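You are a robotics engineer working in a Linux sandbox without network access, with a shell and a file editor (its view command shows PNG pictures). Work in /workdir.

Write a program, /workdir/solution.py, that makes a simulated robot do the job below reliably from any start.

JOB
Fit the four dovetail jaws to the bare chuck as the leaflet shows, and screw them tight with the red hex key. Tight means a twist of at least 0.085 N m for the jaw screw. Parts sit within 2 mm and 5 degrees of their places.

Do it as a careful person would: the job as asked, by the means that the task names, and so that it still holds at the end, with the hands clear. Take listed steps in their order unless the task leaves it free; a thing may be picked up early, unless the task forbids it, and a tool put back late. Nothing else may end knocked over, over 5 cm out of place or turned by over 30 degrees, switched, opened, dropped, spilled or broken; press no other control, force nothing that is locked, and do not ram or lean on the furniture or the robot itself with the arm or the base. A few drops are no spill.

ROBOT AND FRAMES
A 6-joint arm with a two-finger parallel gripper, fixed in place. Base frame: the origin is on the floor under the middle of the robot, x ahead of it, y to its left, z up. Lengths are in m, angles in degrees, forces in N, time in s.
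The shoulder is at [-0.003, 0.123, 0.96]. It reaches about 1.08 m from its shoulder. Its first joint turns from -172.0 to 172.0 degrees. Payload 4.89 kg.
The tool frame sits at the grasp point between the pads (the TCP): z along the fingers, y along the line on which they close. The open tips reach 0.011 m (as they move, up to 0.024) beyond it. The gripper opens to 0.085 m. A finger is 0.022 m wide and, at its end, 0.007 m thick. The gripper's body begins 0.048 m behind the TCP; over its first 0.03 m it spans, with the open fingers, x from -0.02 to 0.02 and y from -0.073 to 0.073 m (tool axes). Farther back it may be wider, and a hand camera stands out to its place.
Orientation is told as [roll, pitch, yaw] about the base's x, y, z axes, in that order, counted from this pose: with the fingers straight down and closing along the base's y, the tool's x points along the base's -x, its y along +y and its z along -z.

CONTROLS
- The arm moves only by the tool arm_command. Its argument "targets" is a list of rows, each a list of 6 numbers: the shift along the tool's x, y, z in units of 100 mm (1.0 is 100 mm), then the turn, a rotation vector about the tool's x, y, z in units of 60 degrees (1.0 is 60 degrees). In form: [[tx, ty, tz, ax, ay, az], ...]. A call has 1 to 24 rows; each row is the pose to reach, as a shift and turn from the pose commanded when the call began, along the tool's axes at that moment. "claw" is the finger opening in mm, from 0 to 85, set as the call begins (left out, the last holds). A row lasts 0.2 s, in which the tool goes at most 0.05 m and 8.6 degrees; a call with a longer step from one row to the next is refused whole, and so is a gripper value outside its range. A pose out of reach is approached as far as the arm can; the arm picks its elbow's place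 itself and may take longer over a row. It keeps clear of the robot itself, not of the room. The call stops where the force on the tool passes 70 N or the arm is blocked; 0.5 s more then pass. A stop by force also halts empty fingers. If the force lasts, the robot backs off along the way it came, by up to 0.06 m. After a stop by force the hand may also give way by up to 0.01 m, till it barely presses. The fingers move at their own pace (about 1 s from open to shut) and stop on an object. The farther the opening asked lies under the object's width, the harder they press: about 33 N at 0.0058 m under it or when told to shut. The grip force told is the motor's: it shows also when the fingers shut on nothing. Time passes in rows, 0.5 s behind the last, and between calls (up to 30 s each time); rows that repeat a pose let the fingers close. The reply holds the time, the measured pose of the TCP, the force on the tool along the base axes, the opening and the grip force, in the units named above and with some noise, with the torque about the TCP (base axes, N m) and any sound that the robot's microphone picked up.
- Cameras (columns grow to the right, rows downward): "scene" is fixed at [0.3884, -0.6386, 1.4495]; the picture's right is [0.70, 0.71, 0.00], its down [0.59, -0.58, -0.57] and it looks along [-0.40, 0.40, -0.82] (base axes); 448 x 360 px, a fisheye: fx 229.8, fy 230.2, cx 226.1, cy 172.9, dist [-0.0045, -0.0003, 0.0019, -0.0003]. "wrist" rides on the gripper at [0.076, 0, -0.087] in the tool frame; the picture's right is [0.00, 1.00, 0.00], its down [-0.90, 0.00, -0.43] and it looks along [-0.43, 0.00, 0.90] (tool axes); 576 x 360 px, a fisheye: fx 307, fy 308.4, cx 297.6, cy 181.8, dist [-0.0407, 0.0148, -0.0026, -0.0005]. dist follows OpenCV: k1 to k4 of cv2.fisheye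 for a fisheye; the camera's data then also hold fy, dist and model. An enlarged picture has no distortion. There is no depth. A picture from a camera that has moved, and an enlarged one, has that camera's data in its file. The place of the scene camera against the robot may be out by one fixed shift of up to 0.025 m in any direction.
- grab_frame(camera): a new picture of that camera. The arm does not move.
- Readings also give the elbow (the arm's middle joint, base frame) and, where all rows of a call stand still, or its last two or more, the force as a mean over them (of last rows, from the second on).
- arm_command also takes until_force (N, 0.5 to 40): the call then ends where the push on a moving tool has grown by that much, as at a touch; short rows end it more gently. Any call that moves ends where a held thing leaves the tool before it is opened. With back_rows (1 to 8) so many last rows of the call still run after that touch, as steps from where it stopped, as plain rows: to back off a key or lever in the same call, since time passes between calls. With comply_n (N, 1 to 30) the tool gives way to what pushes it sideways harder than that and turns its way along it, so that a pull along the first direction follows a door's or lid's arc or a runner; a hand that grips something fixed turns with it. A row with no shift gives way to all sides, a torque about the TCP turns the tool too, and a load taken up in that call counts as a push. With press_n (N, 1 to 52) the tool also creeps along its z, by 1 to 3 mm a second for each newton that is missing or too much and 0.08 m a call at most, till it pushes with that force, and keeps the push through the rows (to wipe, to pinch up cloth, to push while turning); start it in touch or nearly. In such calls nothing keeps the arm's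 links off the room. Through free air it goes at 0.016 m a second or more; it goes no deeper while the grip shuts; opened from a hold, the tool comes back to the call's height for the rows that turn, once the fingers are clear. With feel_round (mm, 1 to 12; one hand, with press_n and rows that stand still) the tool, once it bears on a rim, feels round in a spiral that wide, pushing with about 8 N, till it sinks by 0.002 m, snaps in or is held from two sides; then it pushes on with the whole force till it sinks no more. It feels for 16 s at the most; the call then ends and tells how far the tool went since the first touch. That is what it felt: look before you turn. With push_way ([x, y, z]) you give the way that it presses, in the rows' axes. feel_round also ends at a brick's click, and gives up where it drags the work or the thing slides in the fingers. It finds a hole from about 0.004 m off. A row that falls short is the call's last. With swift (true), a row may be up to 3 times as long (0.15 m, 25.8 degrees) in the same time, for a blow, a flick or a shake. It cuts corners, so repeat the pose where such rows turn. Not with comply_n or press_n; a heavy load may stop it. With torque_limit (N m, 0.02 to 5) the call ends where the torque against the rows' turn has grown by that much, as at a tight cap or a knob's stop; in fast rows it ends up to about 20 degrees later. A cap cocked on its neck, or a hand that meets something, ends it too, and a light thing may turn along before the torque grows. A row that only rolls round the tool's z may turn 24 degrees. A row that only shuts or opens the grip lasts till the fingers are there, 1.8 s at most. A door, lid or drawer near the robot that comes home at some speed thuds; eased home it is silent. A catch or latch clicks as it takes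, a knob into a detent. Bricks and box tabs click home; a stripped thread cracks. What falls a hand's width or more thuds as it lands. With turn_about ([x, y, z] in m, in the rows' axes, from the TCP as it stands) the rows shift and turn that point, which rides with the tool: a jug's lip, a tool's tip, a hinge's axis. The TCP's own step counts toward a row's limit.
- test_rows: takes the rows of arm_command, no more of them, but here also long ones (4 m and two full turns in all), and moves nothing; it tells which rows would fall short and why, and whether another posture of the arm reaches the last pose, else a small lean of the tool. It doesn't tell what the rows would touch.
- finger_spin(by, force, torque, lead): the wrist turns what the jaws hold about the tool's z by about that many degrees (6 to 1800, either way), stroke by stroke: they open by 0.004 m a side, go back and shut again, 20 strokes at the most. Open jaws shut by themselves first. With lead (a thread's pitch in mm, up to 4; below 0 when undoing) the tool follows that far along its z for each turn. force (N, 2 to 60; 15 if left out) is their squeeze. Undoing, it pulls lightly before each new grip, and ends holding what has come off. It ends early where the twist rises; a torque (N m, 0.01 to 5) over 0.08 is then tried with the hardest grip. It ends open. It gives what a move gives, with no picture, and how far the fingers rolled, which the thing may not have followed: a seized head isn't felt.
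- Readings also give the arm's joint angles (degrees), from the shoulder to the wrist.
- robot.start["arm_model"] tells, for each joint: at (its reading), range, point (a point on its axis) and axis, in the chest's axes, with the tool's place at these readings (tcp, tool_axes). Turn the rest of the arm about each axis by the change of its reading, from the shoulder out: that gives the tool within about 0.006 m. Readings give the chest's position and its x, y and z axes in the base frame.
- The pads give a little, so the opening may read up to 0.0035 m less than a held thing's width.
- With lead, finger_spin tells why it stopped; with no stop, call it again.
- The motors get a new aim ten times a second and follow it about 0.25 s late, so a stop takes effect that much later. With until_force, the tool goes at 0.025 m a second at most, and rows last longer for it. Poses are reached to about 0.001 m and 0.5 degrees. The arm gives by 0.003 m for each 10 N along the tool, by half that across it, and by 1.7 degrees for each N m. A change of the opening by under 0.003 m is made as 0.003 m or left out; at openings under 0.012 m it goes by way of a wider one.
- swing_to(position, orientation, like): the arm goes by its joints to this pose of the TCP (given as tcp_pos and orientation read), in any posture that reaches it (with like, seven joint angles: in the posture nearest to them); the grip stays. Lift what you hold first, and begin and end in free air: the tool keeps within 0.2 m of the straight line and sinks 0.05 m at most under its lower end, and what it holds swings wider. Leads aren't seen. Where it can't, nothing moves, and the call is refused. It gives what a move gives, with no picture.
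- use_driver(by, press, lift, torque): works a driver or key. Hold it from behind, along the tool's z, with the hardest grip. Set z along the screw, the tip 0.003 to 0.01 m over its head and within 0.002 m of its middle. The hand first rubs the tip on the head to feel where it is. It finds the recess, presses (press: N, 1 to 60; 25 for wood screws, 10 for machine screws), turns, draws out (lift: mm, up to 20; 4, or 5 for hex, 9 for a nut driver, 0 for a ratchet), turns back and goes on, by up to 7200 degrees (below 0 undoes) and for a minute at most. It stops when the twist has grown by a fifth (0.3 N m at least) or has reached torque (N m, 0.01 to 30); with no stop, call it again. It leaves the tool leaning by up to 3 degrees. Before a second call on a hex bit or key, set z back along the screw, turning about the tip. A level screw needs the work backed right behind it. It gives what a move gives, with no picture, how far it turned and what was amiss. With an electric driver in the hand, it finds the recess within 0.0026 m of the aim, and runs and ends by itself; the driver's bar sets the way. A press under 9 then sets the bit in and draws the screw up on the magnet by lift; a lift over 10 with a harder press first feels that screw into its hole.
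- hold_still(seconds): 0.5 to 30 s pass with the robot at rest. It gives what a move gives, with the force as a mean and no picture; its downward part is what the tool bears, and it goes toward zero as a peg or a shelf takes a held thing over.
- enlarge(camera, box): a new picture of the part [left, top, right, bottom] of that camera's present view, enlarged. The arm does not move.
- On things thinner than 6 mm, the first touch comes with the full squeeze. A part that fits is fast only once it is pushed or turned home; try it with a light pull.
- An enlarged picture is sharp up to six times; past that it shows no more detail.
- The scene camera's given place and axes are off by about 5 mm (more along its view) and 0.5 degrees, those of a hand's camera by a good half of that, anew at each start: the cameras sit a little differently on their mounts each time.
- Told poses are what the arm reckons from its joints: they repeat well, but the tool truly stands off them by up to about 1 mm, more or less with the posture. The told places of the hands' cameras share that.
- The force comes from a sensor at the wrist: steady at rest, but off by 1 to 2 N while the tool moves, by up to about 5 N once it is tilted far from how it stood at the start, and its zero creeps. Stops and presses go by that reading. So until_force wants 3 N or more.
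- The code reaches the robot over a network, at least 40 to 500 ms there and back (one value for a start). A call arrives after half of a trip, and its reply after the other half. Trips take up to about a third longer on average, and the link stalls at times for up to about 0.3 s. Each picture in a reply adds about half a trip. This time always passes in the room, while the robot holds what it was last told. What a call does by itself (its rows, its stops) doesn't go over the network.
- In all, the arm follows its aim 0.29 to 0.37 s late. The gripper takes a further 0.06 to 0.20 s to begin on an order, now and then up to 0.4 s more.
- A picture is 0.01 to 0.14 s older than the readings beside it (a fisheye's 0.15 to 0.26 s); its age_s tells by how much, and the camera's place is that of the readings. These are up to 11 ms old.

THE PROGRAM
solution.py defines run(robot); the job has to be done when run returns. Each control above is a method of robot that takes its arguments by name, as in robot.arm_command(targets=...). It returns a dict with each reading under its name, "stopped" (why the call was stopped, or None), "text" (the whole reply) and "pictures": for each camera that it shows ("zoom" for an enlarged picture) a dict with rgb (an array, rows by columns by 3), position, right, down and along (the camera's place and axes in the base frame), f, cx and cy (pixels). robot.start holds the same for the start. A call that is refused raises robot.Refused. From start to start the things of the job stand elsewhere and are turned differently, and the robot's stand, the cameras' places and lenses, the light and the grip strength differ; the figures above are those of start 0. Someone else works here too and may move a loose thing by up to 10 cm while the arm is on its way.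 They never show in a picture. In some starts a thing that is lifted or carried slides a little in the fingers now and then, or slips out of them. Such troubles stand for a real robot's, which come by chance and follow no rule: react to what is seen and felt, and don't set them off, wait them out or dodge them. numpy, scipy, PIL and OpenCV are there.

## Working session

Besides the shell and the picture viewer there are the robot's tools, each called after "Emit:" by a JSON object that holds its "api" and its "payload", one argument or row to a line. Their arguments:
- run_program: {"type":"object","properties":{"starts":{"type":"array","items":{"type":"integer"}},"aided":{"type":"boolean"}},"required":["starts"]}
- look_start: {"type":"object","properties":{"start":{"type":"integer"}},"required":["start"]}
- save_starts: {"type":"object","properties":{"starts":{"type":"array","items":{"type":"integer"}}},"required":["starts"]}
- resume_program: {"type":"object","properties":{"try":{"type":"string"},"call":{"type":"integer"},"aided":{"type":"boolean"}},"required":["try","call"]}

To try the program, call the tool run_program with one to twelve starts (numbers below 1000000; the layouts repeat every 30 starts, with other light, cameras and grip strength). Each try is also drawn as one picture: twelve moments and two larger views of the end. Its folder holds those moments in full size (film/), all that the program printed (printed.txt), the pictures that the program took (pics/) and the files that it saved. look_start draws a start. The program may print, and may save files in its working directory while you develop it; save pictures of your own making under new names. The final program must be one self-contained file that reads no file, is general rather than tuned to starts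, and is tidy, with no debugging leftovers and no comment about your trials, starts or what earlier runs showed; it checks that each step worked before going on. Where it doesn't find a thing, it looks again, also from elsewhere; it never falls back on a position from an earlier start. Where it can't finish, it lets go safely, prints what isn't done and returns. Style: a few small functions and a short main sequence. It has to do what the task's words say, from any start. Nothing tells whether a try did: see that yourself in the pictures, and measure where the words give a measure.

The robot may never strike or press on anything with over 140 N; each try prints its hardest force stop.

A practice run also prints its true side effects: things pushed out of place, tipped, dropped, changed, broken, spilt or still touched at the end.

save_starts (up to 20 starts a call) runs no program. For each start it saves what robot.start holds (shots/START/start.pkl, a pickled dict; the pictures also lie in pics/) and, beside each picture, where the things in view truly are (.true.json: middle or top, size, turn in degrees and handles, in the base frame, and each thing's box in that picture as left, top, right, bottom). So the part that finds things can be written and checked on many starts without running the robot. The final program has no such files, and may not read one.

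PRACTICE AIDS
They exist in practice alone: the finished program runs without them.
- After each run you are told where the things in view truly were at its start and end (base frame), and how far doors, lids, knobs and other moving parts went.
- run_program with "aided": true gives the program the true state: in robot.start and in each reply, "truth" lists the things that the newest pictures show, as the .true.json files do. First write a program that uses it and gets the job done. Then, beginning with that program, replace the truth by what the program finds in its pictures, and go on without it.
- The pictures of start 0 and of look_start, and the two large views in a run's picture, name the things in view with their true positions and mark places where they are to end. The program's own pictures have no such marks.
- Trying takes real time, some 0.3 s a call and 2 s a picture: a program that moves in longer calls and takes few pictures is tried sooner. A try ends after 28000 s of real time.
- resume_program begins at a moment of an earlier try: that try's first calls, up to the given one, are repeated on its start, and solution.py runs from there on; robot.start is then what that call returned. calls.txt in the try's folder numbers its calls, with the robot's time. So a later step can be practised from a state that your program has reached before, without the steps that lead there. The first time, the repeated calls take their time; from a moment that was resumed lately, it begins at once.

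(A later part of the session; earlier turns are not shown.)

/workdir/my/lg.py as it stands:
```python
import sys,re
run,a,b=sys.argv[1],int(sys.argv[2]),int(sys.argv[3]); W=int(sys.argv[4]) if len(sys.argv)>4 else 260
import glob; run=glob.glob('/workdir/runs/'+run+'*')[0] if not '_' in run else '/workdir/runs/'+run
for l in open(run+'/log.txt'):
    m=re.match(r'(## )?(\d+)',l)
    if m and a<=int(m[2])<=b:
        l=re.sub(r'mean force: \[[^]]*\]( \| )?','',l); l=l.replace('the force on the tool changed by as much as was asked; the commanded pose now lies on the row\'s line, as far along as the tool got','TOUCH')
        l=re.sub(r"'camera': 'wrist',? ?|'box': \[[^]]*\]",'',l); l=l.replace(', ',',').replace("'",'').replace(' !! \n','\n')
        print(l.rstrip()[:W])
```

Emit:
{"api": "run_program", "payload": {
  "starts": [60,61,62,63,65,67,69,73,75,76,78,79],
  "aided": true
}}

```text
start 60: the program ran to its end; ended at 1347 s after 555 calls; force stops 0; side effects: none; picture: runs/025_start60/film.png
truly, at the start (base frame, m): dovetail jaw middle [0.899, 0.194, 0.753], turned 128.0 degrees; dovetail jaw middle [0.606, 0.268, 0.753], turned -4.0 degrees; dovetail jaw middle [0.816, 0.347, 0.753], turned -83.0 degrees; dovetail jaw middle [0.723, 0.309, 0.753], turned -171.0 degrees
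truly, at the end (base frame, m): dovetail jaw middle [0.747, 0.175, 0.829], turned -179.0 degrees; dovetail jaw middle [0.78, 0.207, 0.829], turned 91.0 degrees; dovetail jaw middle [0.78, 0.142, 0.829], turned -90.0 degrees; dovetail jaw middle [0.813, 0.175, 0.829], turned 0.0 degrees; jaw screw middle [0.741, 0.175, 0.823], turned 161.0 degrees; jaw screw middle [0.819, 0.175, 0.823], turned 170.0 degrees; jaw screw middle [0.78, 0.214, 0.823], turned -148.0 degrees; jaw screw middle [0.78, 0.136, 0.823], turned 67.0 degrees; red hex key middle [0.816, 0.013, 0.797], turned 85.0 degrees; chuck jaws leaflet middle [1.059, 0.14, 0.873], turned -89.0 degrees; screw rack middle [0.717, 0.022, 0.758], turned -96.0 degrees
truly, parts that move: postal carton left top flap turns from 90 (shut) to 0 (open) degrees: 0 at the start, 0 to 0 on the way, 0 at the end; postal carton left wall turns from 90 (shut) to 0 (open) degrees: 2 at the start, 2 to 2 on the way, 2 at the end; postal carton front top flap turns from 90 (shut) to 0 (open) degrees: 0 at the start, 0 to 0 on the way, 0 at the end; postal carton left bottom flap turns from 90 (shut) to 0 (open) degrees: 0 at the start, 0 to 0 on the way, 0 at the end
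Trying again: the key slipped out of the fingers.

start 61: the program ran to its end; ended at 2155 s after 786 calls; force stops 0; side effects: none; picture: runs/025_start61/film.png
truly, at the start (base frame, m): dovetail jaw middle [0.715, 0.232, 0.753], turned 86.0 degrees; dovetail jaw middle [0.511, 0.32, 0.753], turned -45.0 degrees; dovetail jaw middle [0.538, 0.214, 0.753], turned -28.0 degrees; dovetail jaw middle [0.814, 0.185, 0.753], turned 30.0 degrees; jaw screw middle [0.606, -0.068, 0.774], turned -174.0 degrees; cherry egg cup middle [0.605, -0.2, 0.76], turned -90.0 degrees; miniature volcano bowl middle [0.52, -0.2, 0.751], turned -70.0 degrees; address label middle [0.75, -0.25, 0.815], turned -90.0 degrees; purpleheart ring box middle [0.52, -0.285, 0.76], turned -90.0 degrees; red hex key middle [0.797, -0.046, 0.797], turned -84.0 degrees; walnut napkin ring middle [0.605, -0.285, 0.756], turned -90.0 degrees; screw rack middle [0.697, -0.057, 0.758], turned -84.0 degrees; label feeder middle [0.776, -0.25, 0.777], turned -90.0 degrees
truly, at the end (base frame, m): dovetail jaw middle [0.68, 0.108, 0.829], turned 90.0 degrees; dovetail jaw middle [0.647, 0.075, 0.829], turned -179.0 degrees; dovetail jaw middle [0.68, 0.042, 0.829], turned -90.0 degrees; dovetail jaw middle [0.713, 0.075, 0.829], turned 0.0 degrees; jaw screw middle [0.641, 0.075, 0.823], turned 163.0 degrees; jaw screw middle [0.68, 0.114, 0.823], turned -112.0 degrees; jaw screw middle [0.68, 0.036, 0.823], turned 74.0 degrees; red hex key middle [0.795, -0.045, 0.797], turned -84.0 degrees; screw rack middle [0.695, -0.057, 0.758], turned -83.0 degrees; chuck jaws leaflet middle [0.984, -0.01, 0.873], turned -85.0 degrees
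truly, parts that move: postal carton left wall turns from 90 (shut) to 0 (open) degrees: 2 at the start, 2 to 2 on the way, 2 at the end
Trying again: the fingers did not close on the jaw.
Trying again: the jaw slipped out of the fingers.

start 62: the program ran to its end; ended at 2329 s after 831 calls; force stops 0; side effects: none; picture: runs/025_start62/film.png
truly, at the start (base frame, m): dovetail jaw middle [0.666, 0.163, 0.753], turned -158.0 degrees; dovetail jaw middle [0.652, 0.065, 0.753], turned 178.0 degrees; dovetail jaw middle [0.768, 0.212, 0.753], turned -139.0 degrees; purpleheart ring box middle [0.62, -0.285, 0.76], turned -90.0 degrees; miniature volcano bowl middle [0.62, -0.2, 0.751], turned -70.0 degrees; cherry egg cup middle [0.705, -0.2, 0.76], turned -90.0 degrees; walnut napkin ring middle [0.705, -0.285, 0.756], turned -90.0 degrees; postal carton left bottom flap middle [0.645, -0.42, 0.748], turned to 0.0 degrees (shut 90.0, open 0.0)
truly, at the end (base frame, m): dovetail jaw middle [0.747, 0.075, 0.829], turned -180.0 degrees; dovetail jaw middle [0.813, 0.075, 0.829], turned 0.0 degrees; dovetail jaw middle [0.78, 0.108, 0.829], turned 90.0 degrees; dovetail jaw middle [0.78, 0.042, 0.829], turned -89.0 degrees; jaw screw middle [0.741, 0.075, 0.823], turned 128.0 degrees; jaw screw middle [0.78, 0.114, 0.823], turned -117.0 degrees; jaw screw middle [0.78, 0.036, 0.823], turned 66.0 degrees; red hex key middle [0.797, -0.109, 0.797], turned -96.0 degrees; screw rack middle [0.698, -0.102, 0.758], turned -94.0 degrees; chuck jaws leaflet middle [1.093, 0.026, 0.873], turned -87.0 degrees
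truly, parts that move: postal carton left bottom flap turns from 90 (shut) to 0 (open) degrees: 0 at the start, 0 to 0 on the way, 0 at the end; postal carton left wall turns from 90 (shut) to 0 (open) degrees: 2 at the start, 2 to 2 on the way, 2 at the end; postal carton front bottom flap turns from 90 (shut) to 0 (open) degrees: 0 at the start, 0 to 0 on the way, 0 at the end
Trying again: the jaw slipped out of the fingers.
Trying again: the fingers did not close on the jaw.

start 63: the program ran to its end; ended at 2342 s after 836 calls; force stops 0; side effects: cj key on the floor; picture: runs/025_start63/film.png
truly, at the start (base frame, m): dovetail jaw middle [0.685, -0.046, 0.753], turned 101.0 degrees; dovetail jaw middle [0.658, 0.232, 0.753], turned -116.0 degrees; dovetail jaw middle [0.992, 0.078, 0.753], turned 14.0 degrees; dovetail jaw middle [0.815, 0.234, 0.753], turned -141.0 degrees; purpleheart ring box middle [0.67, -0.285, 0.76], turned -90.0 degrees; miniature volcano bowl middle [0.67, -0.2, 0.751], turned -70.0 degrees
truly, at the end (base frame, m): dovetail jaw middle [0.83, 0.107, 0.829], turned 91.0 degrees; dovetail jaw middle [0.83, 0.042, 0.829], turned -90.0 degrees; dovetail jaw middle [0.797, 0.075, 0.829], turned -180.0 degrees; dovetail jaw middle [0.863, 0.075, 0.829], turned 0.0 degrees; miniature volcano bowl middle [0.67, -0.2, 0.751], turned -70.0 degrees; cherry egg cup middle [0.755, -0.2, 0.76], turned -90.0 degrees; screw rack middle [0.849, -0.058, 0.758], turned -80.0 degrees; purpleheart ring box middle [0.67, -0.285, 0.76], turned -90.0 degrees; walnut napkin ring middle [0.755, -0.285, 0.756], turned -90.0 degrees
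truly, parts that move: postal carton left bottom flap turns from 90 (shut) to 0 (open) degrees: 0 at the start, 0 to 0 on the way, 0 at the end; postal carton left wall turns from 90 (shut) to 0 (open) degrees: 2 at the start, 2 to 2 on the way, 2 at the end; postal carton front bottom flap turns from 90 (shut) to 0 (open) degrees: 0 at the start, 0 to 0 on the way, 0 at the end; postal carton left top flap turns from 90 (shut) to 0 (open) degrees: 0 at the start, 0 to 0 on the way, 0 at the end; postal carton front top flap turns from 90 (shut) to 0 (open) degrees: 0 at the start, 0 to 0 on the way, 0 at the end
Trying again: the fingers did not close on the jaw.
Trying again: the key slipped out of the fingers.
Trying again: stopped in row 4: the held thing left the tool; the commanded pose is now the measured one.
Trying again: the key slipped out of the fingers.
Stopped: a key is nowhere to be seen. Not done:
- turn screw (near)
- put key back 
- slide rack back

start 65: the program ran to its end; ended at 1662 s after 587 calls; force stops 0; side effects: none; picture: runs/025_start65/film.png
truly, at the start (base frame, m): dovetail jaw middle [0.779, 0.361, 0.753], turned -119.0 degrees; dovetail jaw middle [0.587, 0.318, 0.753], turned 15.0 degrees; dovetail jaw middle [0.626, 0.086, 0.753], turned -131.0 degrees; dovetail jaw middle [0.87, 0.364, 0.753], turned -2.0 degrees; jaw screw middle [0.709, 0.037, 0.774], turned 175.0 degrees; miniature volcano bowl middle [0.62, -0.05, 0.751], turned -70.0 degrees; cherry egg cup middle [0.705, -0.05, 0.76], turned -90.0 degrees; screw rack middle [0.801, 0.029, 0.758], turned -95.0 degrees; red hex key middle [0.9, 0.02, 0.797], turned -95.0 degrees; purpleheart ring box middle [0.62, -0.135, 0.76], turned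 -90.0 degrees
truly, at the end (base frame, m): dovetail jaw middle [0.813, 0.225, 0.829], turned 1.0 degrees; dovetail jaw middle [0.78, 0.258, 0.829], turned 90.0 degrees; dovetail jaw middle [0.78, 0.192, 0.829], turned -90.0 degrees; dovetail jaw middle [0.747, 0.225, 0.829], turned -180.0 degrees; jaw screw middle [0.741, 0.225, 0.823], turned 175.0 degrees; jaw screw middle [0.78, 0.264, 0.823], turned -113.0 degrees; jaw screw middle [0.78, 0.186, 0.823], turned 70.0 degrees; red hex key middle [0.9, 0.021, 0.797], turned -96.0 degrees; screw rack middle [0.801, 0.029, 0.758], turned -95.0 degrees; chuck jaws leaflet middle [1.116, 0.243, 0.873], turned -89.0 degrees
truly, parts that move: postal carton left bottom flap turns from 90 (shut) to 0 (open) degrees: 0 at the start, 0 to 0 on the way, 0 at the end; postal carton left wall turns from 90 (shut) to 0 (open) degrees: 2 at the start, 2 to 2 on the way, 2 at the end; postal carton front bottom flap turns from 90 (shut) to 0 (open) degrees: 0 at the start, 0 to 0 on the way, 0 at the end; postal carton left top flap turns from 90 (shut) to 0 (open) degrees: 0 at the start, 0 to 0 on the way, 0 at the end

start 67: the program ran to its end; ended at 2256 s after 765 calls; force stops 0; side effects: none; picture: runs/025_start67/film.png
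truly, at the start (base frame, m): dovetail jaw middle [0.436, 0.554, 0.753], turned -94.0 degrees; dovetail jaw middle [0.592, 0.773, 0.753], turned 15.0 degrees; dovetail jaw middle [0.31, 0.602, 0.753], turned 57.0 degrees; dovetail jaw middle [0.48, 0.904, 0.753], turned -124.0 degrees; screw rack middle [0.572, 0.515, 0.758], turned -40.0 degrees; miniature volcano bowl middle [0.58, 0.368, 0.751], turned -25.0 degrees; red hex key middle [0.636, 0.592, 0.797], turned -40.0 degrees
truly, at the end (base frame, m): dovetail jaw middle [0.521, 0.652, 0.829], turned -45.0 degrees; dovetail jaw middle [0.475, 0.652, 0.829], turned -135.0 degrees; dovetail jaw middle [0.475, 0.698, 0.829], turned 135.0 degrees; dovetail jaw middle [0.521, 0.698, 0.829], turned 45.0 degrees; jaw screw middle [0.471, 0.648, 0.823], turned -127.0 degrees; jaw screw middle [0.526, 0.703, 0.823], turned -156.0 degrees; jaw screw middle [0.471, 0.703, 0.823], turned -81.0 degrees; jaw screw middle [0.526, 0.648, 0.823], turned 124.0 degrees; red hex key middle [0.637, 0.592, 0.797], turned -40.0 degrees; screw rack middle [0.571, 0.516, 0.758], turned -39.0 degrees; chuck jaws leaflet middle [0.782, 0.874, 0.873], turned -43.0 degrees
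Trying again: the key did not meet the screw.
Trying again: the key did not go in.

start 69: the program ran to its end; ended at 902 s after 426 calls; force stops 0; side effects: cj key on the floor; picture: runs/025_start69/film.png
truly, at the start (base frame, m): dovetail jaw middle [0.548, 0.18, 0.753], turned -125.0 degrees; dovetail jaw middle [0.57, 0.321, 0.753], turned -157.0 degrees; dovetail jaw middle [0.637, 0.229, 0.753], turned 143.0 degrees; dovetail jaw middle [0.787, 0.395, 0.753], turned -162.0 degrees; jaw screw middle [0.634, 0.009, 0.774], turned -161.0 degrees; red hex key middle [0.815, 0.072, 0.797], turned -71.0 degrees; screw rack middle [0.721, 0.039, 0.758], turned -71.0 degrees; miniature volcano bowl middle [0.57, -0.1, 0.751], turned -70.0 degrees; cherry egg cup middle [0.655, -0.1, 0.76], turned -90.0 degrees
truly, at the end (base frame, m): dovetail jaw middle [0.73, 0.142, 0.829], turned -90.0 degrees; dovetail jaw middle [0.73, 0.207, 0.829], turned 90.0 degrees; dovetail jaw middle [0.697, 0.175, 0.829], turned 179.0 degrees; dovetail jaw middle [0.763, 0.174, 0.829], turned 0.0 degrees; jaw screw middle [0.691, 0.175, 0.827], turned 151.0 degrees; miniature volcano bowl middle [0.57, -0.1, 0.751], turned -70.0 degrees; screw rack middle [0.721, 0.039, 0.758], turned -71.0 degrees; cherry egg cup middle [0.655, -0.1, 0.76], turned -90.0 degrees; purpleheart ring box middle [0.57, -0.185, 0.76], turned -90.0 degrees; walnut napkin ring middle [0.655, -0.185, 0.756], turned -90.0 degrees
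truly, parts that move: postal carton left bottom flap turns from 90 (shut) to 0 (open) degrees: 0 at the start, 0 to 0 on the way, 0 at the end; postal carton left wall turns from 90 (shut) to 0 (open) degrees: 2 at the start, 2 to 2 on the way, 2 at the end
Trying again: the key slipped out of the fingers.
Stopped: a key is nowhere to be seen. Not done:
- turn screw (left)
- turn screw (far)
- turn screw (near)
- put key back 
- slide rack back

start 73: the program ran to its end; ended at 2249 s after 802 calls; force stops 0; side effects: none; picture: runs/025_start73/film.png
truly, at the start (base frame, m): dovetail jaw middle [0.7, 0.31, 0.753], turned -158.0 degrees; dovetail jaw middle [0.606, 0.389, 0.753], turned -128.0 degrees; dovetail jaw middle [0.881, 0.267, 0.753], turned 162.0 degrees; dovetail jaw middle [0.607, 0.167, 0.753], turned 16.0 degrees; purpleheart ring box middle [0.57, -0.185, 0.76], turned -90.0 degrees; miniature volcano bowl middle [0.57, -0.1, 0.751], turned -70.0 degrees; cherry egg cup middle [0.655, -0.1, 0.76], turned -90.0 degrees; walnut napkin ring middle [0.655, -0.185, 0.756], turned -90.0 degrees; address label middle [0.8, -0.15, 0.815], turned -90.0 degrees; postal carton left bottom flap middle [0.595, -0.32, 0.748], turned to 0.0 degrees (shut 90.0, open 0.0); label feeder middle [0.826, -0.15, 0.777], turned -90.0 degrees; postal carton left wall middle [0.68, -0.32, 0.748], turned to 2.0 degrees (shut 90.0, open 0.0); screw rack middle [0.765, 0.027, 0.758], turned -74.0 degrees; postal carton front bottom flap middle [0.591, -0.35, 0.742], turned to 0.0 degrees (shut 90.0, open 0.0)
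truly, at the end (base frame, m): dovetail jaw middle [0.73, 0.142, 0.829], turned -90.0 degrees; dovetail jaw middle [0.697, 0.175, 0.829], turned -179.0 degrees; dovetail jaw middle [0.73, 0.207, 0.829], turned 90.0 degrees; dovetail jaw middle [0.762, 0.175, 0.829], turned 0.0 degrees; jaw screw middle [0.691, 0.175, 0.823], turned 167.0 degrees; jaw screw middle [0.769, 0.175, 0.823], turned 127.0 degrees; jaw screw middle [0.73, 0.214, 0.823], turned -110.0 degrees; jaw screw middle [0.73, 0.136, 0.823], turned 68.0 degrees; red hex key middle [0.862, 0.054, 0.797], turned -74.0 degrees; screw rack middle [0.764, 0.028, 0.758], turned -74.0 degrees; chuck jaws leaflet middle [1.04, 0.057, 0.873], turned -96.0 degrees
truly, parts that move: postal carton left bottom flap turns from 90 (shut) to 0 (open) degrees: 0 at the start, 0 to 0 on the way, 0 at the end; postal carton left wall turns from 90 (shut) to 0 (open) degrees: 2 at the start, 2 to 2 on the way, 2 at the end; postal carton front bottom flap turns from 90 (shut) to 0 (open) degrees: 0 at the start, 0 to 0 on the way, 0 at the end

start 75: the program ran to its end; ended at 2944 s after 943 calls; force stops 0; side effects: none; picture: runs/025_start75/film.png
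truly, at the start (base frame, m): dovetail jaw middle [0.574, 0.302, 0.753], turned 71.0 degrees; dovetail jaw middle [0.763, 0.253, 0.753], turned 81.0 degrees; dovetail jaw middle [0.752, -0.009, 0.753], turned 174.0 degrees; dovetail jaw middle [0.522, -0.017, 0.753], turned 55.0 degrees; jaw screw middle [0.556, -0.121, 0.774], turned -176.0 degrees; jaw screw middle [0.602, -0.118, 0.774], turned -176.0 degrees; jaw screw middle [0.648, -0.115, 0.774], turned -176.0 degrees; jaw screw middle [0.694, -0.112, 0.774], turned -176.0 degrees; red hex key middle [0.748, -0.109, 0.797], turned -86.0 degrees; screw rack middle [0.648, -0.115, 0.758], turned -86.0 degrees; address label middle [0.7, -0.25, 0.815], turned -90.0 degrees; cherry egg cup middle [0.555, -0.2, 0.76], turned -90.0 degrees; label feeder middle [0.726, -0.25, 0.777], turned -90.0 degrees; miniature volcano bowl middle [0.47, -0.2, 0.751], turned -70.0 degrees; walnut napkin ring middle [0.555, -0.285, 0.756], turned -90.0 degrees; chuck jaws leaflet middle [0.937, 0.034, 0.873], turned -87.0 degrees
truly, at the end (base frame, m): dovetail jaw middle [0.662, 0.075, 0.828], turned 0.0 degrees; dovetail jaw middle [0.63, 0.107, 0.829], turned 90.0 degrees; dovetail jaw middle [0.63, 0.042, 0.829], turned -90.0 degrees; dovetail jaw middle [0.598, 0.075, 0.829], turned 179.0 degrees; jaw screw middle [0.669, 0.075, 0.823], turned 158.0 degrees; jaw screw middle [0.595, 0.079, 0.829], turned -137.0 degrees; jaw screw middle [0.63, 0.036, 0.823], turned 73.0 degrees; red hex key middle [0.745, -0.109, 0.797], turned -87.0 degrees; address label middle [0.7, -0.25, 0.815], turned -90.0 degrees; screw rack middle [0.645, -0.114, 0.758], turned -86.0 degrees; label feeder middle [0.726, -0.25, 0.777],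 turned -90.0 degrees; chuck jaws leaflet middle [0.937, 0.034, 0.873], turned -87.0 degrees; cherry egg cup middle [0.555, -0.2, 0.76], turned -90.0 degrees; walnut napkin ring middle [0.555, -0.285, 0.756], turned -90.0 degrees; miniature volcano bowl middle [0.47, -0.2, 0.751], turned -70.0 degrees; postal carton left top flap middle [0.665, -0.42, 0.748], turned to 0.0 degrees (shut 90.0, open 0.0)
truly, parts that move: postal carton left bottom flap turns from 90 (shut) to 0 (open) degrees: 0 at the start, 0 to 0 on the way, 0 at the end; postal carton left wall turns from 90 (shut) to 0 (open) degrees: 2 at the start, 2 to 2 on the way, 2 at the end; postal carton front bottom flap turns from 90 (shut) to 0 (open) degrees: 0 at the start, 0 to 0 on the way, 0 at the end; postal carton left top flap turns from 90 (shut) to 0 (open) degrees: 0 at the start, 0 to 0 on the way, 0 at the end
Trying again: the jaw slipped out of the fingers.
Trying again: the screw slipped out of the fingers.
Stopped: a step failed again and again. Not done:
- turn screw (near)
- put key back 
- slide rack back

start 76: the program ran to its end; ended at 1937 s after 668 calls; force stops 0; side effects: none; picture: runs/025_start76/film.png
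truly, at the start (base frame, m): dovetail jaw middle [0.391, 0.391, 0.753], turned 98.0 degrees; dovetail jaw middle [0.414, 0.477, 0.753], turned -135.0 degrees; dovetail jaw middle [0.321, 0.566, 0.753], turned -80.0 degrees; dovetail jaw middle [0.39, 0.696, 0.753], turned 65.0 degrees; jaw screw middle [0.506, 0.323, 0.774], turned -140.0 degrees; jaw screw middle [0.541, 0.353, 0.774], turned -140.0 degrees; red hex key middle [0.653, 0.447, 0.797], turned -50.0 degrees; screw rack middle [0.576, 0.382, 0.758], turned -50.0 degrees; cherry egg cup middle [0.64, 0.287, 0.76], turned -45.0 degrees; miniature volcano bowl middle [0.58, 0.226, 0.751], turned -25.0 degrees; address label middle [0.778, 0.354, 0.815], turned -45.0 degrees; purpleheart ring box middle [0.64, 0.166, 0.76], turned -45.0 degrees; label feeder middle [0.796, 0.372, 0.777], turned -45.0 degrees; chuck jaws leaflet middle [0.704, 0.717, 0.873], turned -40.0 degrees
truly, at the end (base frame, m): dovetail jaw middle [0.476, 0.557, 0.829], turned 134.0 degrees; dovetail jaw middle [0.475, 0.511, 0.829], turned -135.0 degrees; dovetail jaw middle [0.521, 0.511, 0.829], turned -45.0 degrees; dovetail jaw middle [0.521, 0.557, 0.829], turned 45.0 degrees; jaw screw middle [0.471, 0.506, 0.823], turned -138.0 degrees; jaw screw middle [0.526, 0.562, 0.823], turned -152.0 degrees; jaw screw middle [0.471, 0.562, 0.823], turned -37.0 degrees; jaw screw middle [0.526, 0.506, 0.823], turned 114.0 degrees; red hex key middle [0.653, 0.445, 0.797], turned -50.0 degrees; chuck jaws leaflet middle [0.704, 0.717, 0.873], turned -40.0 degrees; screw rack middle [0.576, 0.382, 0.758], turned -50.0 degrees
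Trying again: the jaw slipped out of the fingers.

start 78: the program ran to its end; ended at 1375 s after 543 calls; force stops 0; side effects: cj key is still touched; picture: runs/025_start78/film.png
truly, at the start (base frame, m): dovetail jaw middle [0.817, 0.191, 0.753], turned -171.0 degrees; dovetail jaw middle [0.578, 0.154, 0.753], turned -42.0 degrees; dovetail jaw middle [0.598, 0.409, 0.753], turned 114.0 degrees; dovetail jaw middle [0.719, 0.367, 0.753], turned -111.0 degrees; jaw screw middle [0.557, 0.042, 0.774], turned -176.0 degrees; jaw screw middle [0.603, 0.046, 0.774], turned -176.0 degrees; red hex key middle [0.749, 0.056, 0.797], turned -86.0 degrees; screw rack middle [0.649, 0.049, 0.758], turned -86.0 degrees; cherry egg cup middle [0.605, -0.05, 0.76], turned -90.0 degrees; miniature volcano bowl middle [0.52, -0.05, 0.751], turned -70.0 degrees; address label middle [0.75, -0.1, 0.815], turned -90.0 degrees; purpleheart ring box middle [0.52, -0.135, 0.76], turned -90.0 degrees; walnut napkin ring middle [0.605, -0.135, 0.756], turned -90.0 degrees
truly, at the end (base frame, m): dovetail jaw middle [0.647, 0.225, 0.829], turned 180.0 degrees; dovetail jaw middle [0.713, 0.225, 0.829], turned 0.0 degrees; dovetail jaw middle [0.68, 0.258, 0.829], turned 90.0 degrees; dovetail jaw middle [0.68, 0.192, 0.829], turned -90.0 degrees; screw rack middle [0.649, 0.05, 0.758], turned -85.0 degrees; miniature volcano bowl middle [0.52, -0.05, 0.751], turned -70.0 degrees; cherry egg cup middle [0.605, -0.05, 0.76], turned -90.0 degrees; purpleheart ring box middle [0.52, -0.135, 0.76], turned -90.0 degrees; walnut napkin ring middle [0.605, -0.135, 0.756], turned -90.0 degrees
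truly, parts that move: postal carton left top flap turns from 90 (shut) to 0 (open) degrees: 0 at the start, 0 to 0 on the way, 0 at the end; postal carton left wall turns from 90 (shut) to 0 (open) degrees: 2 at the start, 2 to 2 on the way, 2 at the end; postal carton left bottom flap turns from 90 (shut) to 0 (open) degrees: 0 at the start, 0 to 0 on the way, 0 at the end; postal carton front bottom flap turns from 90 (shut) to 0 (open) degrees: 0 at the start, 0 to 0 on the way, 0 at the end
Trying again: the key slipped out of the fingers.
Trying again: the key slipped out of the fingers.
Stopped: a key is nowhere to be seen. Not done:
- turn screw (near)
- put key back 
- slide rack back

start 79: the program ran to its end; ended at 1905 s after 638 calls; force stops 0; side effects: none; picture: runs/025_start79/film.png
truly, at the start (base frame, m): dovetail jaw middle [0.541, 0.127, 0.753], turned 75.0 degrees; dovetail jaw middle [0.735, 0.215, 0.753], turned -67.0 degrees; dovetail jaw middle [0.522, 0.233, 0.753], turned -140.0 degrees; dovetail jaw middle [0.539, 0.319, 0.753], turned 89.0 degrees; jaw screw middle [0.567, -0.041, 0.774], turned 167.0 degrees; cherry egg cup middle [0.605, -0.2, 0.76], turned -90.0 degrees; miniature volcano bowl middle [0.52, -0.2, 0.751], turned -70.0 degrees; red hex key middle [0.754, -0.084, 0.797], turned -103.0 degrees; purpleheart ring box middle [0.52, -0.285, 0.76], turned -90.0 degrees; address label middle [0.75, -0.25, 0.815], turned -90.0 degrees; walnut napkin ring middle [0.605, -0.285, 0.756], turned -90.0 degrees; screw rack middle [0.656, -0.061, 0.758], turned -103.0 degrees; label feeder middle [0.776, -0.25, 0.777], turned -90.0 degrees; postal carton left bottom flap middle [0.545, -0.42,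 0.748], turned to 0.0 degrees (shut 90.0, open 0.0); postal carton left wall middle [0.63, -0.42, 0.748], turned to 2.0 degrees (shut 90.0, open 0.0); postal carton front bottom flap middle [0.541, -0.45, 0.742], turned to 0.0 degrees (shut 90.0, open 0.0)
truly, at the end (base frame, m): dovetail jaw middle [0.68, 0.107, 0.829], turned 89.0 degrees; dovetail jaw middle [0.68, 0.042, 0.829], turned -90.0 degrees; dovetail jaw middle [0.713, 0.075, 0.829], turned 0.0 degrees; dovetail jaw middle [0.647, 0.075, 0.829], turned 180.0 degrees; jaw screw middle [0.641, 0.075, 0.823], turned -175.0 degrees; jaw screw middle [0.719, 0.075, 0.823], turned 158.0 degrees; jaw screw middle [0.68, 0.114, 0.823], turned -138.0 degrees; jaw screw middle [0.68, 0.036, 0.823], turned 108.0 degrees; red hex key middle [0.751, -0.085, 0.797], turned -103.0 degrees; screw rack middle [0.655, -0.061, 0.758], turned -103.0 degrees; chuck jaws leaflet middle [0.975, -0.022, 0.873], turned -88.0 degrees
truly, parts that move: postal carton left bottom flap turns from 90 (shut) to 0 (open) degrees: 0 at the start, 0 to 0 on the way, 0 at the end; postal carton left wall turns from 90 (shut) to 0 (open) degrees: 2 at the start, 2 to 2 on the way, 2 at the end; postal carton front bottom flap turns from 90 (shut) to 0 (open) degrees: 0 at the start, 0 to 0 on the way, 0 at the end
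```

```bash
cd /workdir; for s in 60 61 62 63 65 67 69 73 75 76 78 79; do echo "== $s"; grep -E "^##.*(MISHAP|DEFEAT)|left the tool" runs/025_start$s/log.txt | sed -E 's/ F\[.*T\[[^]]*\]//; s/the commanded pose is now the measured one//' | cut -c1-200; done
```

```text
== 60
408 arm {'n': 6} t961.3 p[0.817, 0.1773, 0.9659] o[0.2, 0.1, 0.1] w0.0 g31.6 j6 3.1 !! heard: thud, thud, thud | stopped in row 5: the held thing left the tool; 
## 408 t961 MISHAP the key slipped out of the fingers
== 61
## 49 t63 MISHAP the fingers did not close on the jaw
253 arm {'n': 4} t597.6 p[0.4954, 0.3165, 0.8366] o[-0.2, -31.9, 45.2] w0.0 g25.8 j6 -26.9 !! stopped in row 4: the held thing left the tool; 
## 253 t598 MISHAP the jaw slipped out of the fingers
== 62
105 arm {'n': 21} t172.3 p[0.691, 0.1545, 0.8331] o[0.2, -0.2, 18.1] w0.0 g21.8 j6 -16.3 !! stopped in row 11: the held thing left the tool; 
## 105 t172 MISHAP the jaw slipped out of the fingers
## 157 t266 MISHAP the fingers did not close on the jaw
== 63
## 157 t321 MISHAP the fingers did not close on the jaw
387 arm {'n': 9} t746.6 p[0.7407, 0.1851, 0.9759] o[0.1, -0.2, -0.3] w0.0 g26.6 j6 4.5 !! heard: thud | stopped in row 9: the held thing left the tool; 
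## 387 t747 MISHAP the key slipped out of the fingers
479 arm {'n': 4} t948.0 p[0.6342, 0.1167, 0.8163] o[0.2, -40.0, 0.2] w0.0508 g1.7 j6 -2.1 !! stopped in row 4: the held thing left the tool; 
## 479 t948 MISHAP stopped in row 4: the held thing left the tool; 
806 arm {'n': 19} t2295.9 p[0.7413, 0.1862, 0.9741] o[-0.3, 0.0, -0.4] w0.0 g31.3 j6 4.8 !! heard: thud | stopped in row 19: the held thing left the tool; 
## 806 t2296 MISHAP the key slipped out of the fingers
## 836 t2340 DEFEAT a key is nowhere to be seen
== 65
== 67
## 597 t1835 MISHAP the key did not meet the screw
## 669 t1980 MISHAP the key did not go in
== 69
396 arm {'n': 7} t859.1 p[0.6415, 0.2848, 0.9753] o[0.0, 0.1, -0.4] w0.0 g27.9 j6 14.5 !! heard: thud | stopped in row 7: the held thing left the tool; 
## 396 t859 MISHAP the key slipped out of the fingers
## 426 t900 DEFEAT a key is nowhere to be seen
== 73
== 75
72 arm {'n': 5} t132.2 p[0.6119, 0.0803, 0.9049] o[-0.2, 0.2, -0.9] w0.0 g34.7 j6 -4.5 !! heard: thud | stopped in row 4: the held thing left the tool; 
## 72 t132 MISHAP the jaw slipped out of the fingers
331 arm {'n': 7} t614.6 p[0.6601, 0.0365, 0.9046] o[-0.3, -0.2, 0.6] w0.0 g34.2 j6 -9.9 !! heard: thud | stopped in row 5: the held thing left the tool; 
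## 331 t615 MISHAP the screw slipped out of the fingers
## 911 t2856 DEFEAT a step failed again and again
== 76
106 arm {'n': 4} t162.1 p[0.3859, 0.6889, 0.8342] o[-0.2, -0.1, 155.5] w0.0 g17.7 j6 -101.0 !! stopped in row 4: the held thing left the tool; 
## 106 t162 MISHAP the jaw slipped out of the fingers
== 78
402 arm {'n': 5} t1002.8 p[0.6409, 0.2269, 0.9649] o[0.0, 0.0, 0.0] w0.0 g32.2 j6 8.9 !! heard: thud | stopped in row 5: the held thing left the tool; 
## 402 t1003 MISHAP the key slipped out of the fingers
513 arm {'n': 7} t1340.7 p[0.5904, 0.3366, 0.974] o[-0.2, 0.1, -0.1] w0.0 g27.3 j6 20.2 !! heard: thud | stopped in row 7: the held thing left the tool; 
## 513 t1341 MISHAP the key slipped out of the fingers
## 543 t1374 DEFEAT a key is nowhere to be seen
== 79
```

```bash
cd /workdir && python3 my/lg.py 025_start69 352 397 170 | sed -E 's/jaw \[.*//'; echo; python3 my/lg.py 025_start69 397 397 1500 | grep -o "key \[[^;]*"
```

```text
352 arm {n: 2} t639.6 p[0.7307,0.1363,0.933] o[-0.4,0.0,-0.3] F[0.8,-0.3,-0.4] T[0.05,0.14,-0.03] w0.0156 g42.8 j6 0.7
353 use {by: 2000,press: 10,lift: 5,torque: 0.15} t688.4 p[0.7299,0.1353,0.9277] o[0.0,0.1,-132.9] F[0.9,-0.5,-0.5] T[0.07,0.15,-0.02] w0.0156 g42.8 j6 133.0 !! turned: 8
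354 arm {n: 2} t689.7 p[0.73,0.1355,0.953] o[0.0,0.1,-132.9] F[0.9,-1.1,-0.6] T[0.16,0.15,-0.03] w0.0156 g42.6 j6 133.0
355 arm {n: 2} t691.0 p[0.7299,0.1355,0.9652] o[0.0,0.1,-132.9] F[0.9,-0.8,-1.1] T[0.12,0.15,-0.03] w0.0156 g42.2 j6 133.0
356 arm {n: 18} t695.5 p[0.6405,0.2842,0.9748] o[0.3,0.2,0.0] F[0.9,-0.3,-0.3] T[0.05,0.14,-0.01] w0.0156 g43.1 j6 14.0
357 enl {} 
## 357 t696 measure key (0.880 0.880) <0.9 -0.5 -1.5 -0.0 -0.5 0.1>
## 357 t696 tip (0.066 -0.446 92.526)
358 arm {n: 6} t698.1 p[0.7314,0.1359,0.9662] o[-0.5,-0.2,-0.1] F[1.0,0.0,0.4] T[0.02,0.18,-0.02] w0.0156 g43.1 j6 0.4
359 arm {n: 2} t699.4 p[0.7307,0.1369,0.9426] o[0.0,0.0,-0.1] F[1.1,0.1,0.5] T[-0.02,0.18,0.0] w0.0156 g42.8 j6 0.3
360 arm {n: 2} t700.7 p[0.7308,0.1356,0.9363] o[0.0,0.0,-0.1] F[0.8,-0.1,0.5] T[0.03,0.14,0.0] w0.0156 g42.9 j6 0.2
361 arm {n: 2} t702.0 p[0.7307,0.1356,0.9363] o[0.0,0.0,-0.1] F[0.6,-0.2,0.4] T[0.04,0.1,0.0] w0.0156 g43.7 j6 0.2
362 arm {n: 2} t703.3 p[0.7302,0.1364,0.9366] o[0.0,0.0,-0.1] F[1.3,-0.1,0.3] T[0.02,0.21,0.0] w0.0156 g42.9 j6 0.3
363 arm {n: 2} t704.6 p[0.7315,0.1357,0.9365] o[0.0,0.0,-0.1] F[0.9,-0.5,0.2] T[0.08,0.16,0.0] w0.0156 g42.5 j6 0.2
364 arm {until_force: 3,n: 2} t706.3 p[0.7309,0.1357,0.924] o[-0.1,-0.1,-0.1] F[1.5,-0.8,1.8] T[0.11,0.1,0.0] w0.0156 g42.7 j6 0.3 !! stopped in row 2: TOUCH
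## 364 t706 head (0.312 0.376 -4.526)
365 arm {n: 2} t707.6 p[0.7307,0.1361,0.9307] o[0.0,0.0,-0.1] F[1.1,-0.7,-0.4] T[0.11,0.17,-0.02] w0.0156 g42.7 j6 0.3
366 use {by: 2000,press: 10,lift: 5,torque: 0.15} t719.0 p[0.7308,0.1361,0.9217] o[-0.1,-0.3,-45.9] F[1.1,-0.7,1.1] T[0.1,0.13,-0.01] w0.0156 g43.2 j6 46.2 !! turned: 16.
367 arm {n: 2} t720.3 p[0.7304,0.136,0.9464] o[-0.1,-0.3,-45.8] F[0.6,0.2,-0.6] T[-0.01,0.1,-0.02] w0.0156 g42.4 j6 46.1
368 arm {n: 7} t722.6 p[0.7311,0.1352,0.9585] o[0.2,-0.1,-0.4] F[1.6,-0.5,0.1] T[0.07,0.24,-0.02] w0.0156 g42.9 j6 0.4
369 enl {} 
## 369 t723 down 0.836 <0.1 -0.0 0.3 0.0 0.0 -0.0>
## 369 t723 STATE turn_screwleft
370 arm {n: 6} t725.1 p[0.6402,0.2845,0.9742] o[0.0,0.2,0.1] F[1.4,-0.7,-0.5] T[0.11,0.2,-0.01] w0.0156 g42.7 j6 14.1
371 enl {} 
## 371 t725 measure key (0.890 0.890) <1.0 -0.5 -1.4 0.0 -0.3 0.1>
## 371 t725 tip (0.438 -0.475 92.593)
372 arm {n: 4} t727.4 p[0.7314,0.2145,0.9654] o[-0.2,-0.3,0.1] F[1.0,0.3,0.2] T[-0.05,0.18,-0.01] w0.0156 g42.9 j6 6.8
373 arm {n: 2} t728.7 p[0.7322,0.2142,0.9429] o[0.0,0.3,-0.5] F[0.6,-0.5,-0.1] T[0.08,0.1,0.0] w0.0156 g42.6 j6 7.1
374 arm {n: 2} t730.0 p[0.7311,0.2135,0.9367] o[0.3,-0.1,0.1] F[1.7,-0.6,0.7] T[0.09,0.27,0.0] w0.0156 g42.6 j6 6.5
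375 arm {n: 2} t731.3 p[0.7311,0.2136,0.9367] o[0.3,-0.1,0.1] F[1.7,-0.4,0.7] T[0.06,0.26,0.01] w0.0156 g42.5 j6 6.5
376 arm {n: 2} t732.5 p[0.7311,0.2136,0.9367] o[0.3,-0.1,0.1] F[1.9,-0.6,0.8] T[0.09,0.29,0.0] w0.0156 g42.4 j6 6.5
377 arm {n: 2} t733.8 p[0.732,0.214,0.9366] o[0.3,-0.1,0.1] F[1.2,-0.2,0.8] T[0.04,0.19,0.0] w0.0156 g42.9 j6 6.6
378 arm {until_force: 3,n: 3} t735.4 p[0.7312,0.2133,0.9283] o[0.3,-0.1,0.1] F[0.8,-0.4,1.1] T[0.06,0.19,-0.01] w0.0156 g43.3 j6 6.5 !! stopped in row 2: TOUCH
## 378 t735 head (-0.161 0.267 -0.293)
379 arm {n: 2} t736.7 p[0.732,0.2138,0.9344] o[0.2,-0.1,0.1] F[0.8,0.2,-0.1] T[-0.03,0.12,-0.02] w0.0156 g42.8 j6 6.6
380 use {by: 2000,press: 10,lift: 5,torque: 0.15} t799.7 p[0.7333,0.2171,0.9293] o[-0.2,0.5,30.8] F[1.2,-1.2,0.9] T[0.18,0.16,-0.02] w0.0156 g42.7 j6 -23.7 !! turned: 0.0
381 arm {n: 2} t801.0 p[0.7331,0.217,0.9539] o[-0.2,0.5,30.7] F[0.5,-1.1,-0.6] T[0.15,0.08,-0.03] w0.0156 g43.1 j6 -23.6
382 arm {n: 2} t802.3 p[0.7332,0.2172,0.9652] o[-0.2,0.4,30.7] F[1.2,-1.1,0.0] T[0.18,0.18,-0.04] w0.0156 g42.2 j6 -23.6
383 arm {n: 5} t804.2 p[0.6408,0.2847,0.975] o[0.1,0.2,0.1] F[1.3,-1.2,0.0] T[0.21,0.2,-0.01] w0.0156 g42.4 j6 14.0
384 enl {} 
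## 384 t804 measure key (0.890 0.890) <1.0 -0.4 -1.5 0.0 -0.3 0.1>
## 384 t804 tip (0.397 -0.431 92.481)
385 arm {n: 4} t806.3 p[0.7317,0.2137,0.9653] o[-0.1,-0.3,-0.4] F[0.9,-0.7,-0.4] T[0.09,0.15,-0.02] w0.0156 g42.4 j6 7.1
386 arm {n: 2} t807.6 p[0.7315,0.2148,0.9428] o[-0.3,0.1,0.2] F[1.2,-1.4,0.9] T[0.22,0.18,0.0] w0.0156 g42.8 j6 6.7
387 arm {n: 2} t808.9 p[0.7312,0.2131,0.9367] o[0.3,0.1,-0.3] F[1.1,-0.7,0.1] T[0.11,0.19,-0.01] w0.0156 g42.5 j6 6.8
388 arm {n: 2} t810.2 p[0.7322,0.2137,0.9362] o[0.3,0.1,-0.2] F[0.8,-1.0,0.2] T[0.15,0.12,0.0] w0.0156 g43.1 j6 6.8
389 arm {n: 2} t811.5 p[0.7313,0.2132,0.9363] o[0.3,0.1,-0.2] F[0.9,-1.0,0.0] T[0.15,0.15,-0.01] w0.0156 g43.1 j6 6.8
390 arm {n: 2} t812.8 p[0.7313,0.2133,0.9361] o[0.3,0.1,-0.2] F[1.2,-0.9,0.2] T[0.15,0.18,-0.01] w0.0156 g42.5 j6 6.8
391 arm {until_force: 3,n: 2} t814.4 p[0.7316,0.2135,0.9288] o[0.3,0.1,-0.2] F[1.0,-0.8,0.4] T[0.13,0.14,0.0] w0.0156 g42.6 j6 6.8 !! stopped in row 1: TOUCH
## 391 t814 head (-0.041 0.018 0.318)
392 arm {n: 2} t815.7 p[0.7318,0.2134,0.9348] o[0.3,0.1,-0.2] F[1.4,-0.2,0.0] T[0.04,0.23,-0.02] w0.0156 g42.5 j6 6.8
393 use {by: 2000,press: 10,lift: 5,torque: 0.15} t854.3 p[0.7298,0.214,0.9289] o[-0.3,0.8,42.3] F[0.8,-0.2,6.9] T[-0.02,0.31,-0.02] w0.0156 g42.6 j6 -35.3 !! turned: 0.0
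394 arm {n: 2} t855.6 p[0.7297,0.2139,0.9507] o[-0.3,0.8,42.2] F[1.2,-0.9,-0.4] T[0.14,0.18,-0.03] w0.0156 g43.0 j6 -35.3
395 arm {n: 2} t856.9 p[0.7297,0.214,0.9647] o[-0.3,0.8,42.2] F[1.3,-0.4,-0.3] T[0.06,0.21,-0.03] w0.0156 g42.7 j6 -35.3
396 arm {n: 7} t859.1 p[0.6415,0.2848,0.9753] o[0.0,0.1,-0.4] F[1.6,-0.6,0.1] T[0.11,0.23,0.0] w0.0 g27.9 j6 14.5 !! heard: thud | stopped in row 7: the held thing left t
## 396 t859 MISHAP the key slipped out of the fingers
397 gra {} 

key [0.385,0.311,0.649] y158.0 t133 z[0.586,0.712]
```

```bash
cd /workdir && for s in 60 63 69 78; do echo "== $s"; grep -E "^[0-9]+ (gra|enl)" runs/025_start$s/log.txt | grep -o -E "^[0-9]+|key \[[^;]*" | paste -sd' ' | sed -E 's/([0-9]+) key/\n\1 key/g' | awk '{k=$3$4$5$6$7; if (k!=p) print $1,$2,$3,$4,$5,$6,$7; p=k}' | grep -v -E "t[0-9] *$" | head -24; done
```

```text
== 60
1 3 4    
409 key [0.686, 0.399, 0.749] y50.0 t91
412 key [0.686, 0.4, 0.748] y50.0 t90
450 key [0.686, 0.4, 0.803] y49.0 t90
== 63
1 3 5 6   
388 key [0.751, 0.066, 0.813] y-93.0 t169
391 key [0.763, 0.08, 0.793] y-93.0 t180
431 key [0.763, 0.08, 0.847] y-93.0 t180
443 key [0.68, 0.117, 0.748] y-89.0 t90
480 key [0.681, 0.116, 0.748] y-87.0 t90
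522 key [0.682, 0.116, 0.802] y-87.0 t90
== 69
397 key [0.385, 0.311, 0.649] y158.0 t133
== 78
403 key [0.575, 0.09, 0.822] y-5.0 t142
406 key [0.538, 0.19, 0.748] y0.0 t90
442 key [0.538, 0.19, 0.803] y-1.0 t90
514 key [0.409, 0.304, 0.722] y20.0 t16
```

```bash
cd /workdir && for s in 60 61 62 63 65 67 69 73 75 76 78 79; do echo -n "$s: "; grep -E "^[0-9]+ use|STATE turn" runs/025_start$s/log.txt | sed -E 's/.*STATE turn_screw/|/; s/.*turned: ([0-9.-]+).*twist.*/\1T/; s/.*turned: ([0-9.-]+).*/\1/' | paste -sd' '; done; cat runs/025_start*/log.txt | grep -E "^[0-9]+ use" | sed -E 's/.*!! //; s/[0-9]+(\.[0-9]+)?/N/g' | sort | uniq -c | sort -rn | cut -c1-420
```

```text
60: |right 421.0 231.0 299.0T |left 543.0 707.0 2.0T |far 552.0 231.0 71.0T |near 371.0 878.0 15.0T
61: |right 533.0 171.0 0.0 0.0 305.0T |left 503.0 231.0 65.0T |far 381.0 31.0 493.0 150.0T |near 380.0 381.0 0.0 0.0 3.0T
62: |right 121.0 41.0 112.0 402.0 216.0T |left 331.0 302.0 61.0 338.0T |far 371.0 81.0 81.0 172.0 99.0T |near 81.0 0.0 432.0 553.0 61.0 65.0T
63: |right 0.0 301.0 231.0 381.0 17.0T |left 251.0 543.0 0.0 328.0T |far 381.0 381.0 126.0T |near 91.0 100.0 493.0
65: |right 0.0 531.0 657.0T |left 70.0 370.0 0.0 80.0 315.0T |far 0.0 520.0 160.0 397.0T |near 80.0 249.0 491.0 69.0T
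67: |right 541.0 0.0 190.0 0.0 284.0T |left 0.0 0.0 0.0 339.0 230.0 197.0T |far 370.0 583.0 250.0 0.0 84.0T |near 40.0 691.0 0.0 295.0T
69: |right 240.0 878.0 16.0T |left 0.0 0.0
73: |right 121.0 452.0 534.0 71.0 125.0T |left 71.0 431.0 534.0 61.0 175.0T |far 131.0 823.0 71.0 61.0 143.0T |near 61.0 0.0 707.0 0.0 532.0 514.0T
75: |right 231.0 281.0 153.0T |left 442.0 90.0 271.0 0.0 0.0 17.0T |far 402.0 411.0 524.0T |near 353.0 443.0 0.0 61.0 31.0 41.0 0.0 31.0 31.0 31.0 303.0 333.0 333.0 333.0
76: |right 0.0 0.0 0.0 380.0 380.0 2.0T |left 380.0 230.0 30.0 165.0T |far 844.0 91.0 0.0 95.0T |near 0.0 562.0 160.0 316.0T 2.0T
78: |right 473.0 371.0 76.0T |left 453.0 840.0T |far 381.0 432.0 306.0T |near 381.0 882.0 0.0
79: |right 41.0 191.0 443.0 381.0 16.0T |left 381.0 120.0 461.0T |far 0.0 370.0 30.0 331.0T |near 251.0 0.0 524.0 324.0T
    116 turned: N
     43 turned: N | stopped: the twist has grown
     14 mean force: [-N, -N, N] | turned: N | stopped: the bit has found no recess
     13 mean force: [-N, N, N] | turned: N | stopped: the bit has found no recess
      7 mean force: [N, -N, N] | turned: N | stopped: the bit has found no recess
      2 turned: N | stopped: it turns freely and follows no thread
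      2 mean force: [N, N, N] | turned: N | stopped: the bit has found no recess
      1 turned: N | stopped: the bit has found no recess
```

```bash
cd /workdir && python3 - <<'EOF'
import re
prev=None
for l in open('/workdir/runs/025_start75/log.txt'):
    m=re.match(r'(\d+) (enl|gra)',l)
    if m and int(m[1])>320:
        s=[x for x in re.findall(r'screw (\[[^;]*)',l) if 0.57<eval(x.split(']')[0]+']')[0]<0.61 and 0.05<eval(x.split(']')[0]+']')[1]<0.1]
        if s and s!=prev: print(m[1],s); prev=s
EOF
grep -E "^##" runs/025_start75/log.txt | awk '$2>325' | grep -E "inspect|touch|felt|stuck|STATE|head|down|hunt|plan" | cut -c1-150 | head -90
```

```text
449 ['[0.59, 0.074, 0.865] y-32.0 t1 z[0.856, 0.874]']
461 ['[0.587, 0.076, 0.835] y-31.0 t0 z[0.826, 0.844]']
734 ['[0.586, 0.078, 0.829] y-120.0 t83 z[0.821, 0.837]']
775 ['[0.589, 0.081, 0.829] y-157.0 t83 z[0.821, 0.837]']
787 ['[0.592, 0.081, 0.829] y172.0 t83 z[0.822, 0.837]']
799 ['[0.593, 0.081, 0.829] y162.0 t84 z[0.822, 0.837]']
811 ['[0.593, 0.081, 0.829] y159.0 t84 z[0.822, 0.837]']
823 ['[0.594, 0.08, 0.829] y151.0 t83 z[0.822, 0.837]']
832 ['[0.594, 0.08, 0.829] y152.0 t84 z[0.822, 0.837]']
844 ['[0.595, 0.078, 0.83] y-57.0 t81 z[0.822, 0.837]']
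853 ['[0.594, 0.079, 0.829] y-107.0 t83 z[0.823, 0.836]']
865 ['[0.595, 0.079, 0.829] y-129.0 t84 z[0.823, 0.835]']
877 ['[0.595, 0.079, 0.829] y-133.0 t84 z[0.823, 0.835]']
889 ['[0.595, 0.079, 0.829] y-138.0 t84 z[0.823, 0.835]']
901 ['[0.595, 0.079, 0.829] y-137.0 t83 z[0.823, 0.835]']
## 334 t617 inspect far 0.746 <0.0 -0.2 0.0 0.0 0.0 -0.4> 0.237
## 368 t672 hunt screw (0.621 -0.015 0.748) 0.883 <619.6 -23.6 745.6 -11.0 73.2 -113.9> 73.509 0.738
## 368 t672 plan screw 1.870 <555.8 -120.3 783.0 0.0 0.0 -176.5> <560.8 -120.0 802.0 -180.0 0.0 -176.5> 20 0.000
## 391 t717 touch screw (-0.027 -0.103 0.394)
## 392 t719 felt (-0.027 -0.103 0.394)
## 396 t724 inspect far 0.736 <-0.4 -0.4 0.0 0.0 0.0 -0.4> 0.724
## 396 t724 STATE set_screwnear
## 398 t726 inspect near 0.877 <0.4 0.4 0.0 0.0 0.0 -0.6> 0.161
## 398 t726 plan screw 26.897 <619.6 -23.6 747.7 -11.0 73.2 -113.9> <617.4 -32.6 764.8 -180.0 -50.0 76.6> 21.700 23.484
## 423 t770 touch screw (-0.914 0.487 -3.382)
## 424 t772 felt (-1.674 0.501 -5.094)
## 433 t783 plan screw 1.873 <555.9 -121.6 783.0 0.0 0.0 -176.5> <550.9 -121.9 802.0 -180.0 0.0 -176.5> 20 0.000
## 456 t820 touch screw (-0.018 -0.712 2.722)
## 457 t822 felt (0.085 -0.790 2.623)
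## 461 t826 inspect near 0.824 <-0.2 0.4 0.0 0.0 0.0 -0.6> 0.550
## 461 t826 STATE turn_screwright
## 461 t826 plan key 0.222 <746.5 -107.3 850.0 0.0 0.0 93.5> <746.5 -107.3 838.0 -180.0 0.0 93.5> 30 0.000
## 484 t864 head (0.423 -0.533 -1.018)
## 495 t948 head (0.269 -0.207 -2.248)
## 505 t1025 head (0.135 -0.395 -4.429)
## 510 t1063 down 0.764 <-0.3 0.0 0.4 0.0 0.0 -0.0>
## 510 t1063 STATE turn_screwleft
## 519 t1076 head (0.177 -0.211 -0.390)
## 531 t1154 head (-0.035 -0.365 -2.355)
## 543 t1233 head (-0.402 0.083 -2.075)
## 560 t1322 touch key (-0.253 -0.803 -0.220)
## 561 t1324 felt (-0.147 -0.897 -0.223)
## 563 t1327 plan key 0.222 <747.0 -107.8 850.0 0.0 0.0 93.5> <747.0 -107.8 838.0 180.0 0.0 93.5> 30 0.000
## 592 t1375 touch key (0.018 -0.220 0.022)
## 593 t1377 felt (-0.052 -0.232 0.022)
## 595 t1380 plan key 0.222 <747.3 -107.7 850.0 0.0 0.0 93.5> <747.3 -107.7 838.0 180.0 0.0 93.5> 30 0.000
## 619 t1417 head (0.215 -0.346 -4.483)
## 632 t1483 head (0.173 -0.293 -4.187)
## 645 t1537 head (0.239 -0.072 -4.448)
## 650 t1552 down 0.870 <0.3 0.0 0.0 0.0 0.0 -0.0>
## 650 t1552 STATE turn_screwfar
## 659 t1565 head (-0.078 -0.305 0.015)
## 671 t1651 head (0.441 -0.226 -1.237)
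## 683 t1721 head (0.327 -0.024 -2.836)
## 688 t1773 down 0.680 <0.0 0.3 1.2 0.0 0.0 0.0>
## 688 t1773 STATE turn_screwnear
## 702 t1794 touch key (-0.081 0.252 0.021)
## 703 t1795 felt (-0.068 0.233 0.021)
## 705 t1799 plan key 0.222 <746.9 -107.2 850.0 0.0 0.0 93.5> <746.9 -107.2 838.0 180.0 0.0 93.5> 30 0.000
## 729 t1835 head (-0.266 -0.070 7.690)
## 743 t1898 touch key (-0.232 0.180 0.649)
## 744 t1900 felt (-0.120 -0.014 0.654)
## 746 t1904 plan key 0.222 <746.8 -107.2 850.0 0.0 0.0 93.5> <746.8 -107.2 838.0 180.0 0.0 93.5> 30 0.000
## 770 t1940 head (0.716 -0.182 2.980)
## 782 t2012 head (0.208 0.201 -0.550)
## 794 t2090 head (0.571 -0.084 -0.833)
## 806 t2164 head (-0.013 0.058 -0.669)
## 818 t2233 head (-0.526 0.776 1.097)
## 827 t2302 head (1.208 -0.240 -0.956)
## 839 t2382 head (-0.032 0.030 -1.020)
## 848 t2446 head (-0.009 0.081 -0.659)
## 860 t2518 head (-0.344 -0.391 -0.729)
## 872 t2585 head (0.019 0.155 -1.178)
## 884 t2663 head (-0.094 0.269 -0.671)
## 896 t2730 head (0.135 0.331 -1.102)
## 908 t2802 head (0.622 0.081 -0.793)
## 920 t2870 touch key (-1.585 -0.624 23.032)
## 921 t2887 felt (-2.288 -2.634 22.766)
## 921 t2887 stuck (-2.288 -2.634 22.766)
## 930 t2899 touch key (-1.220 -0.296 23.719)
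## 931 t2917 felt (-3.469 0.978 23.704)
## 931 t2917 stuck (-3.469 0.978 23.704)
## 940 t2930 touch key (-1.442 -0.192 24.681)
## 941 t2941 felt (2.400 1.861 -1.056)
```

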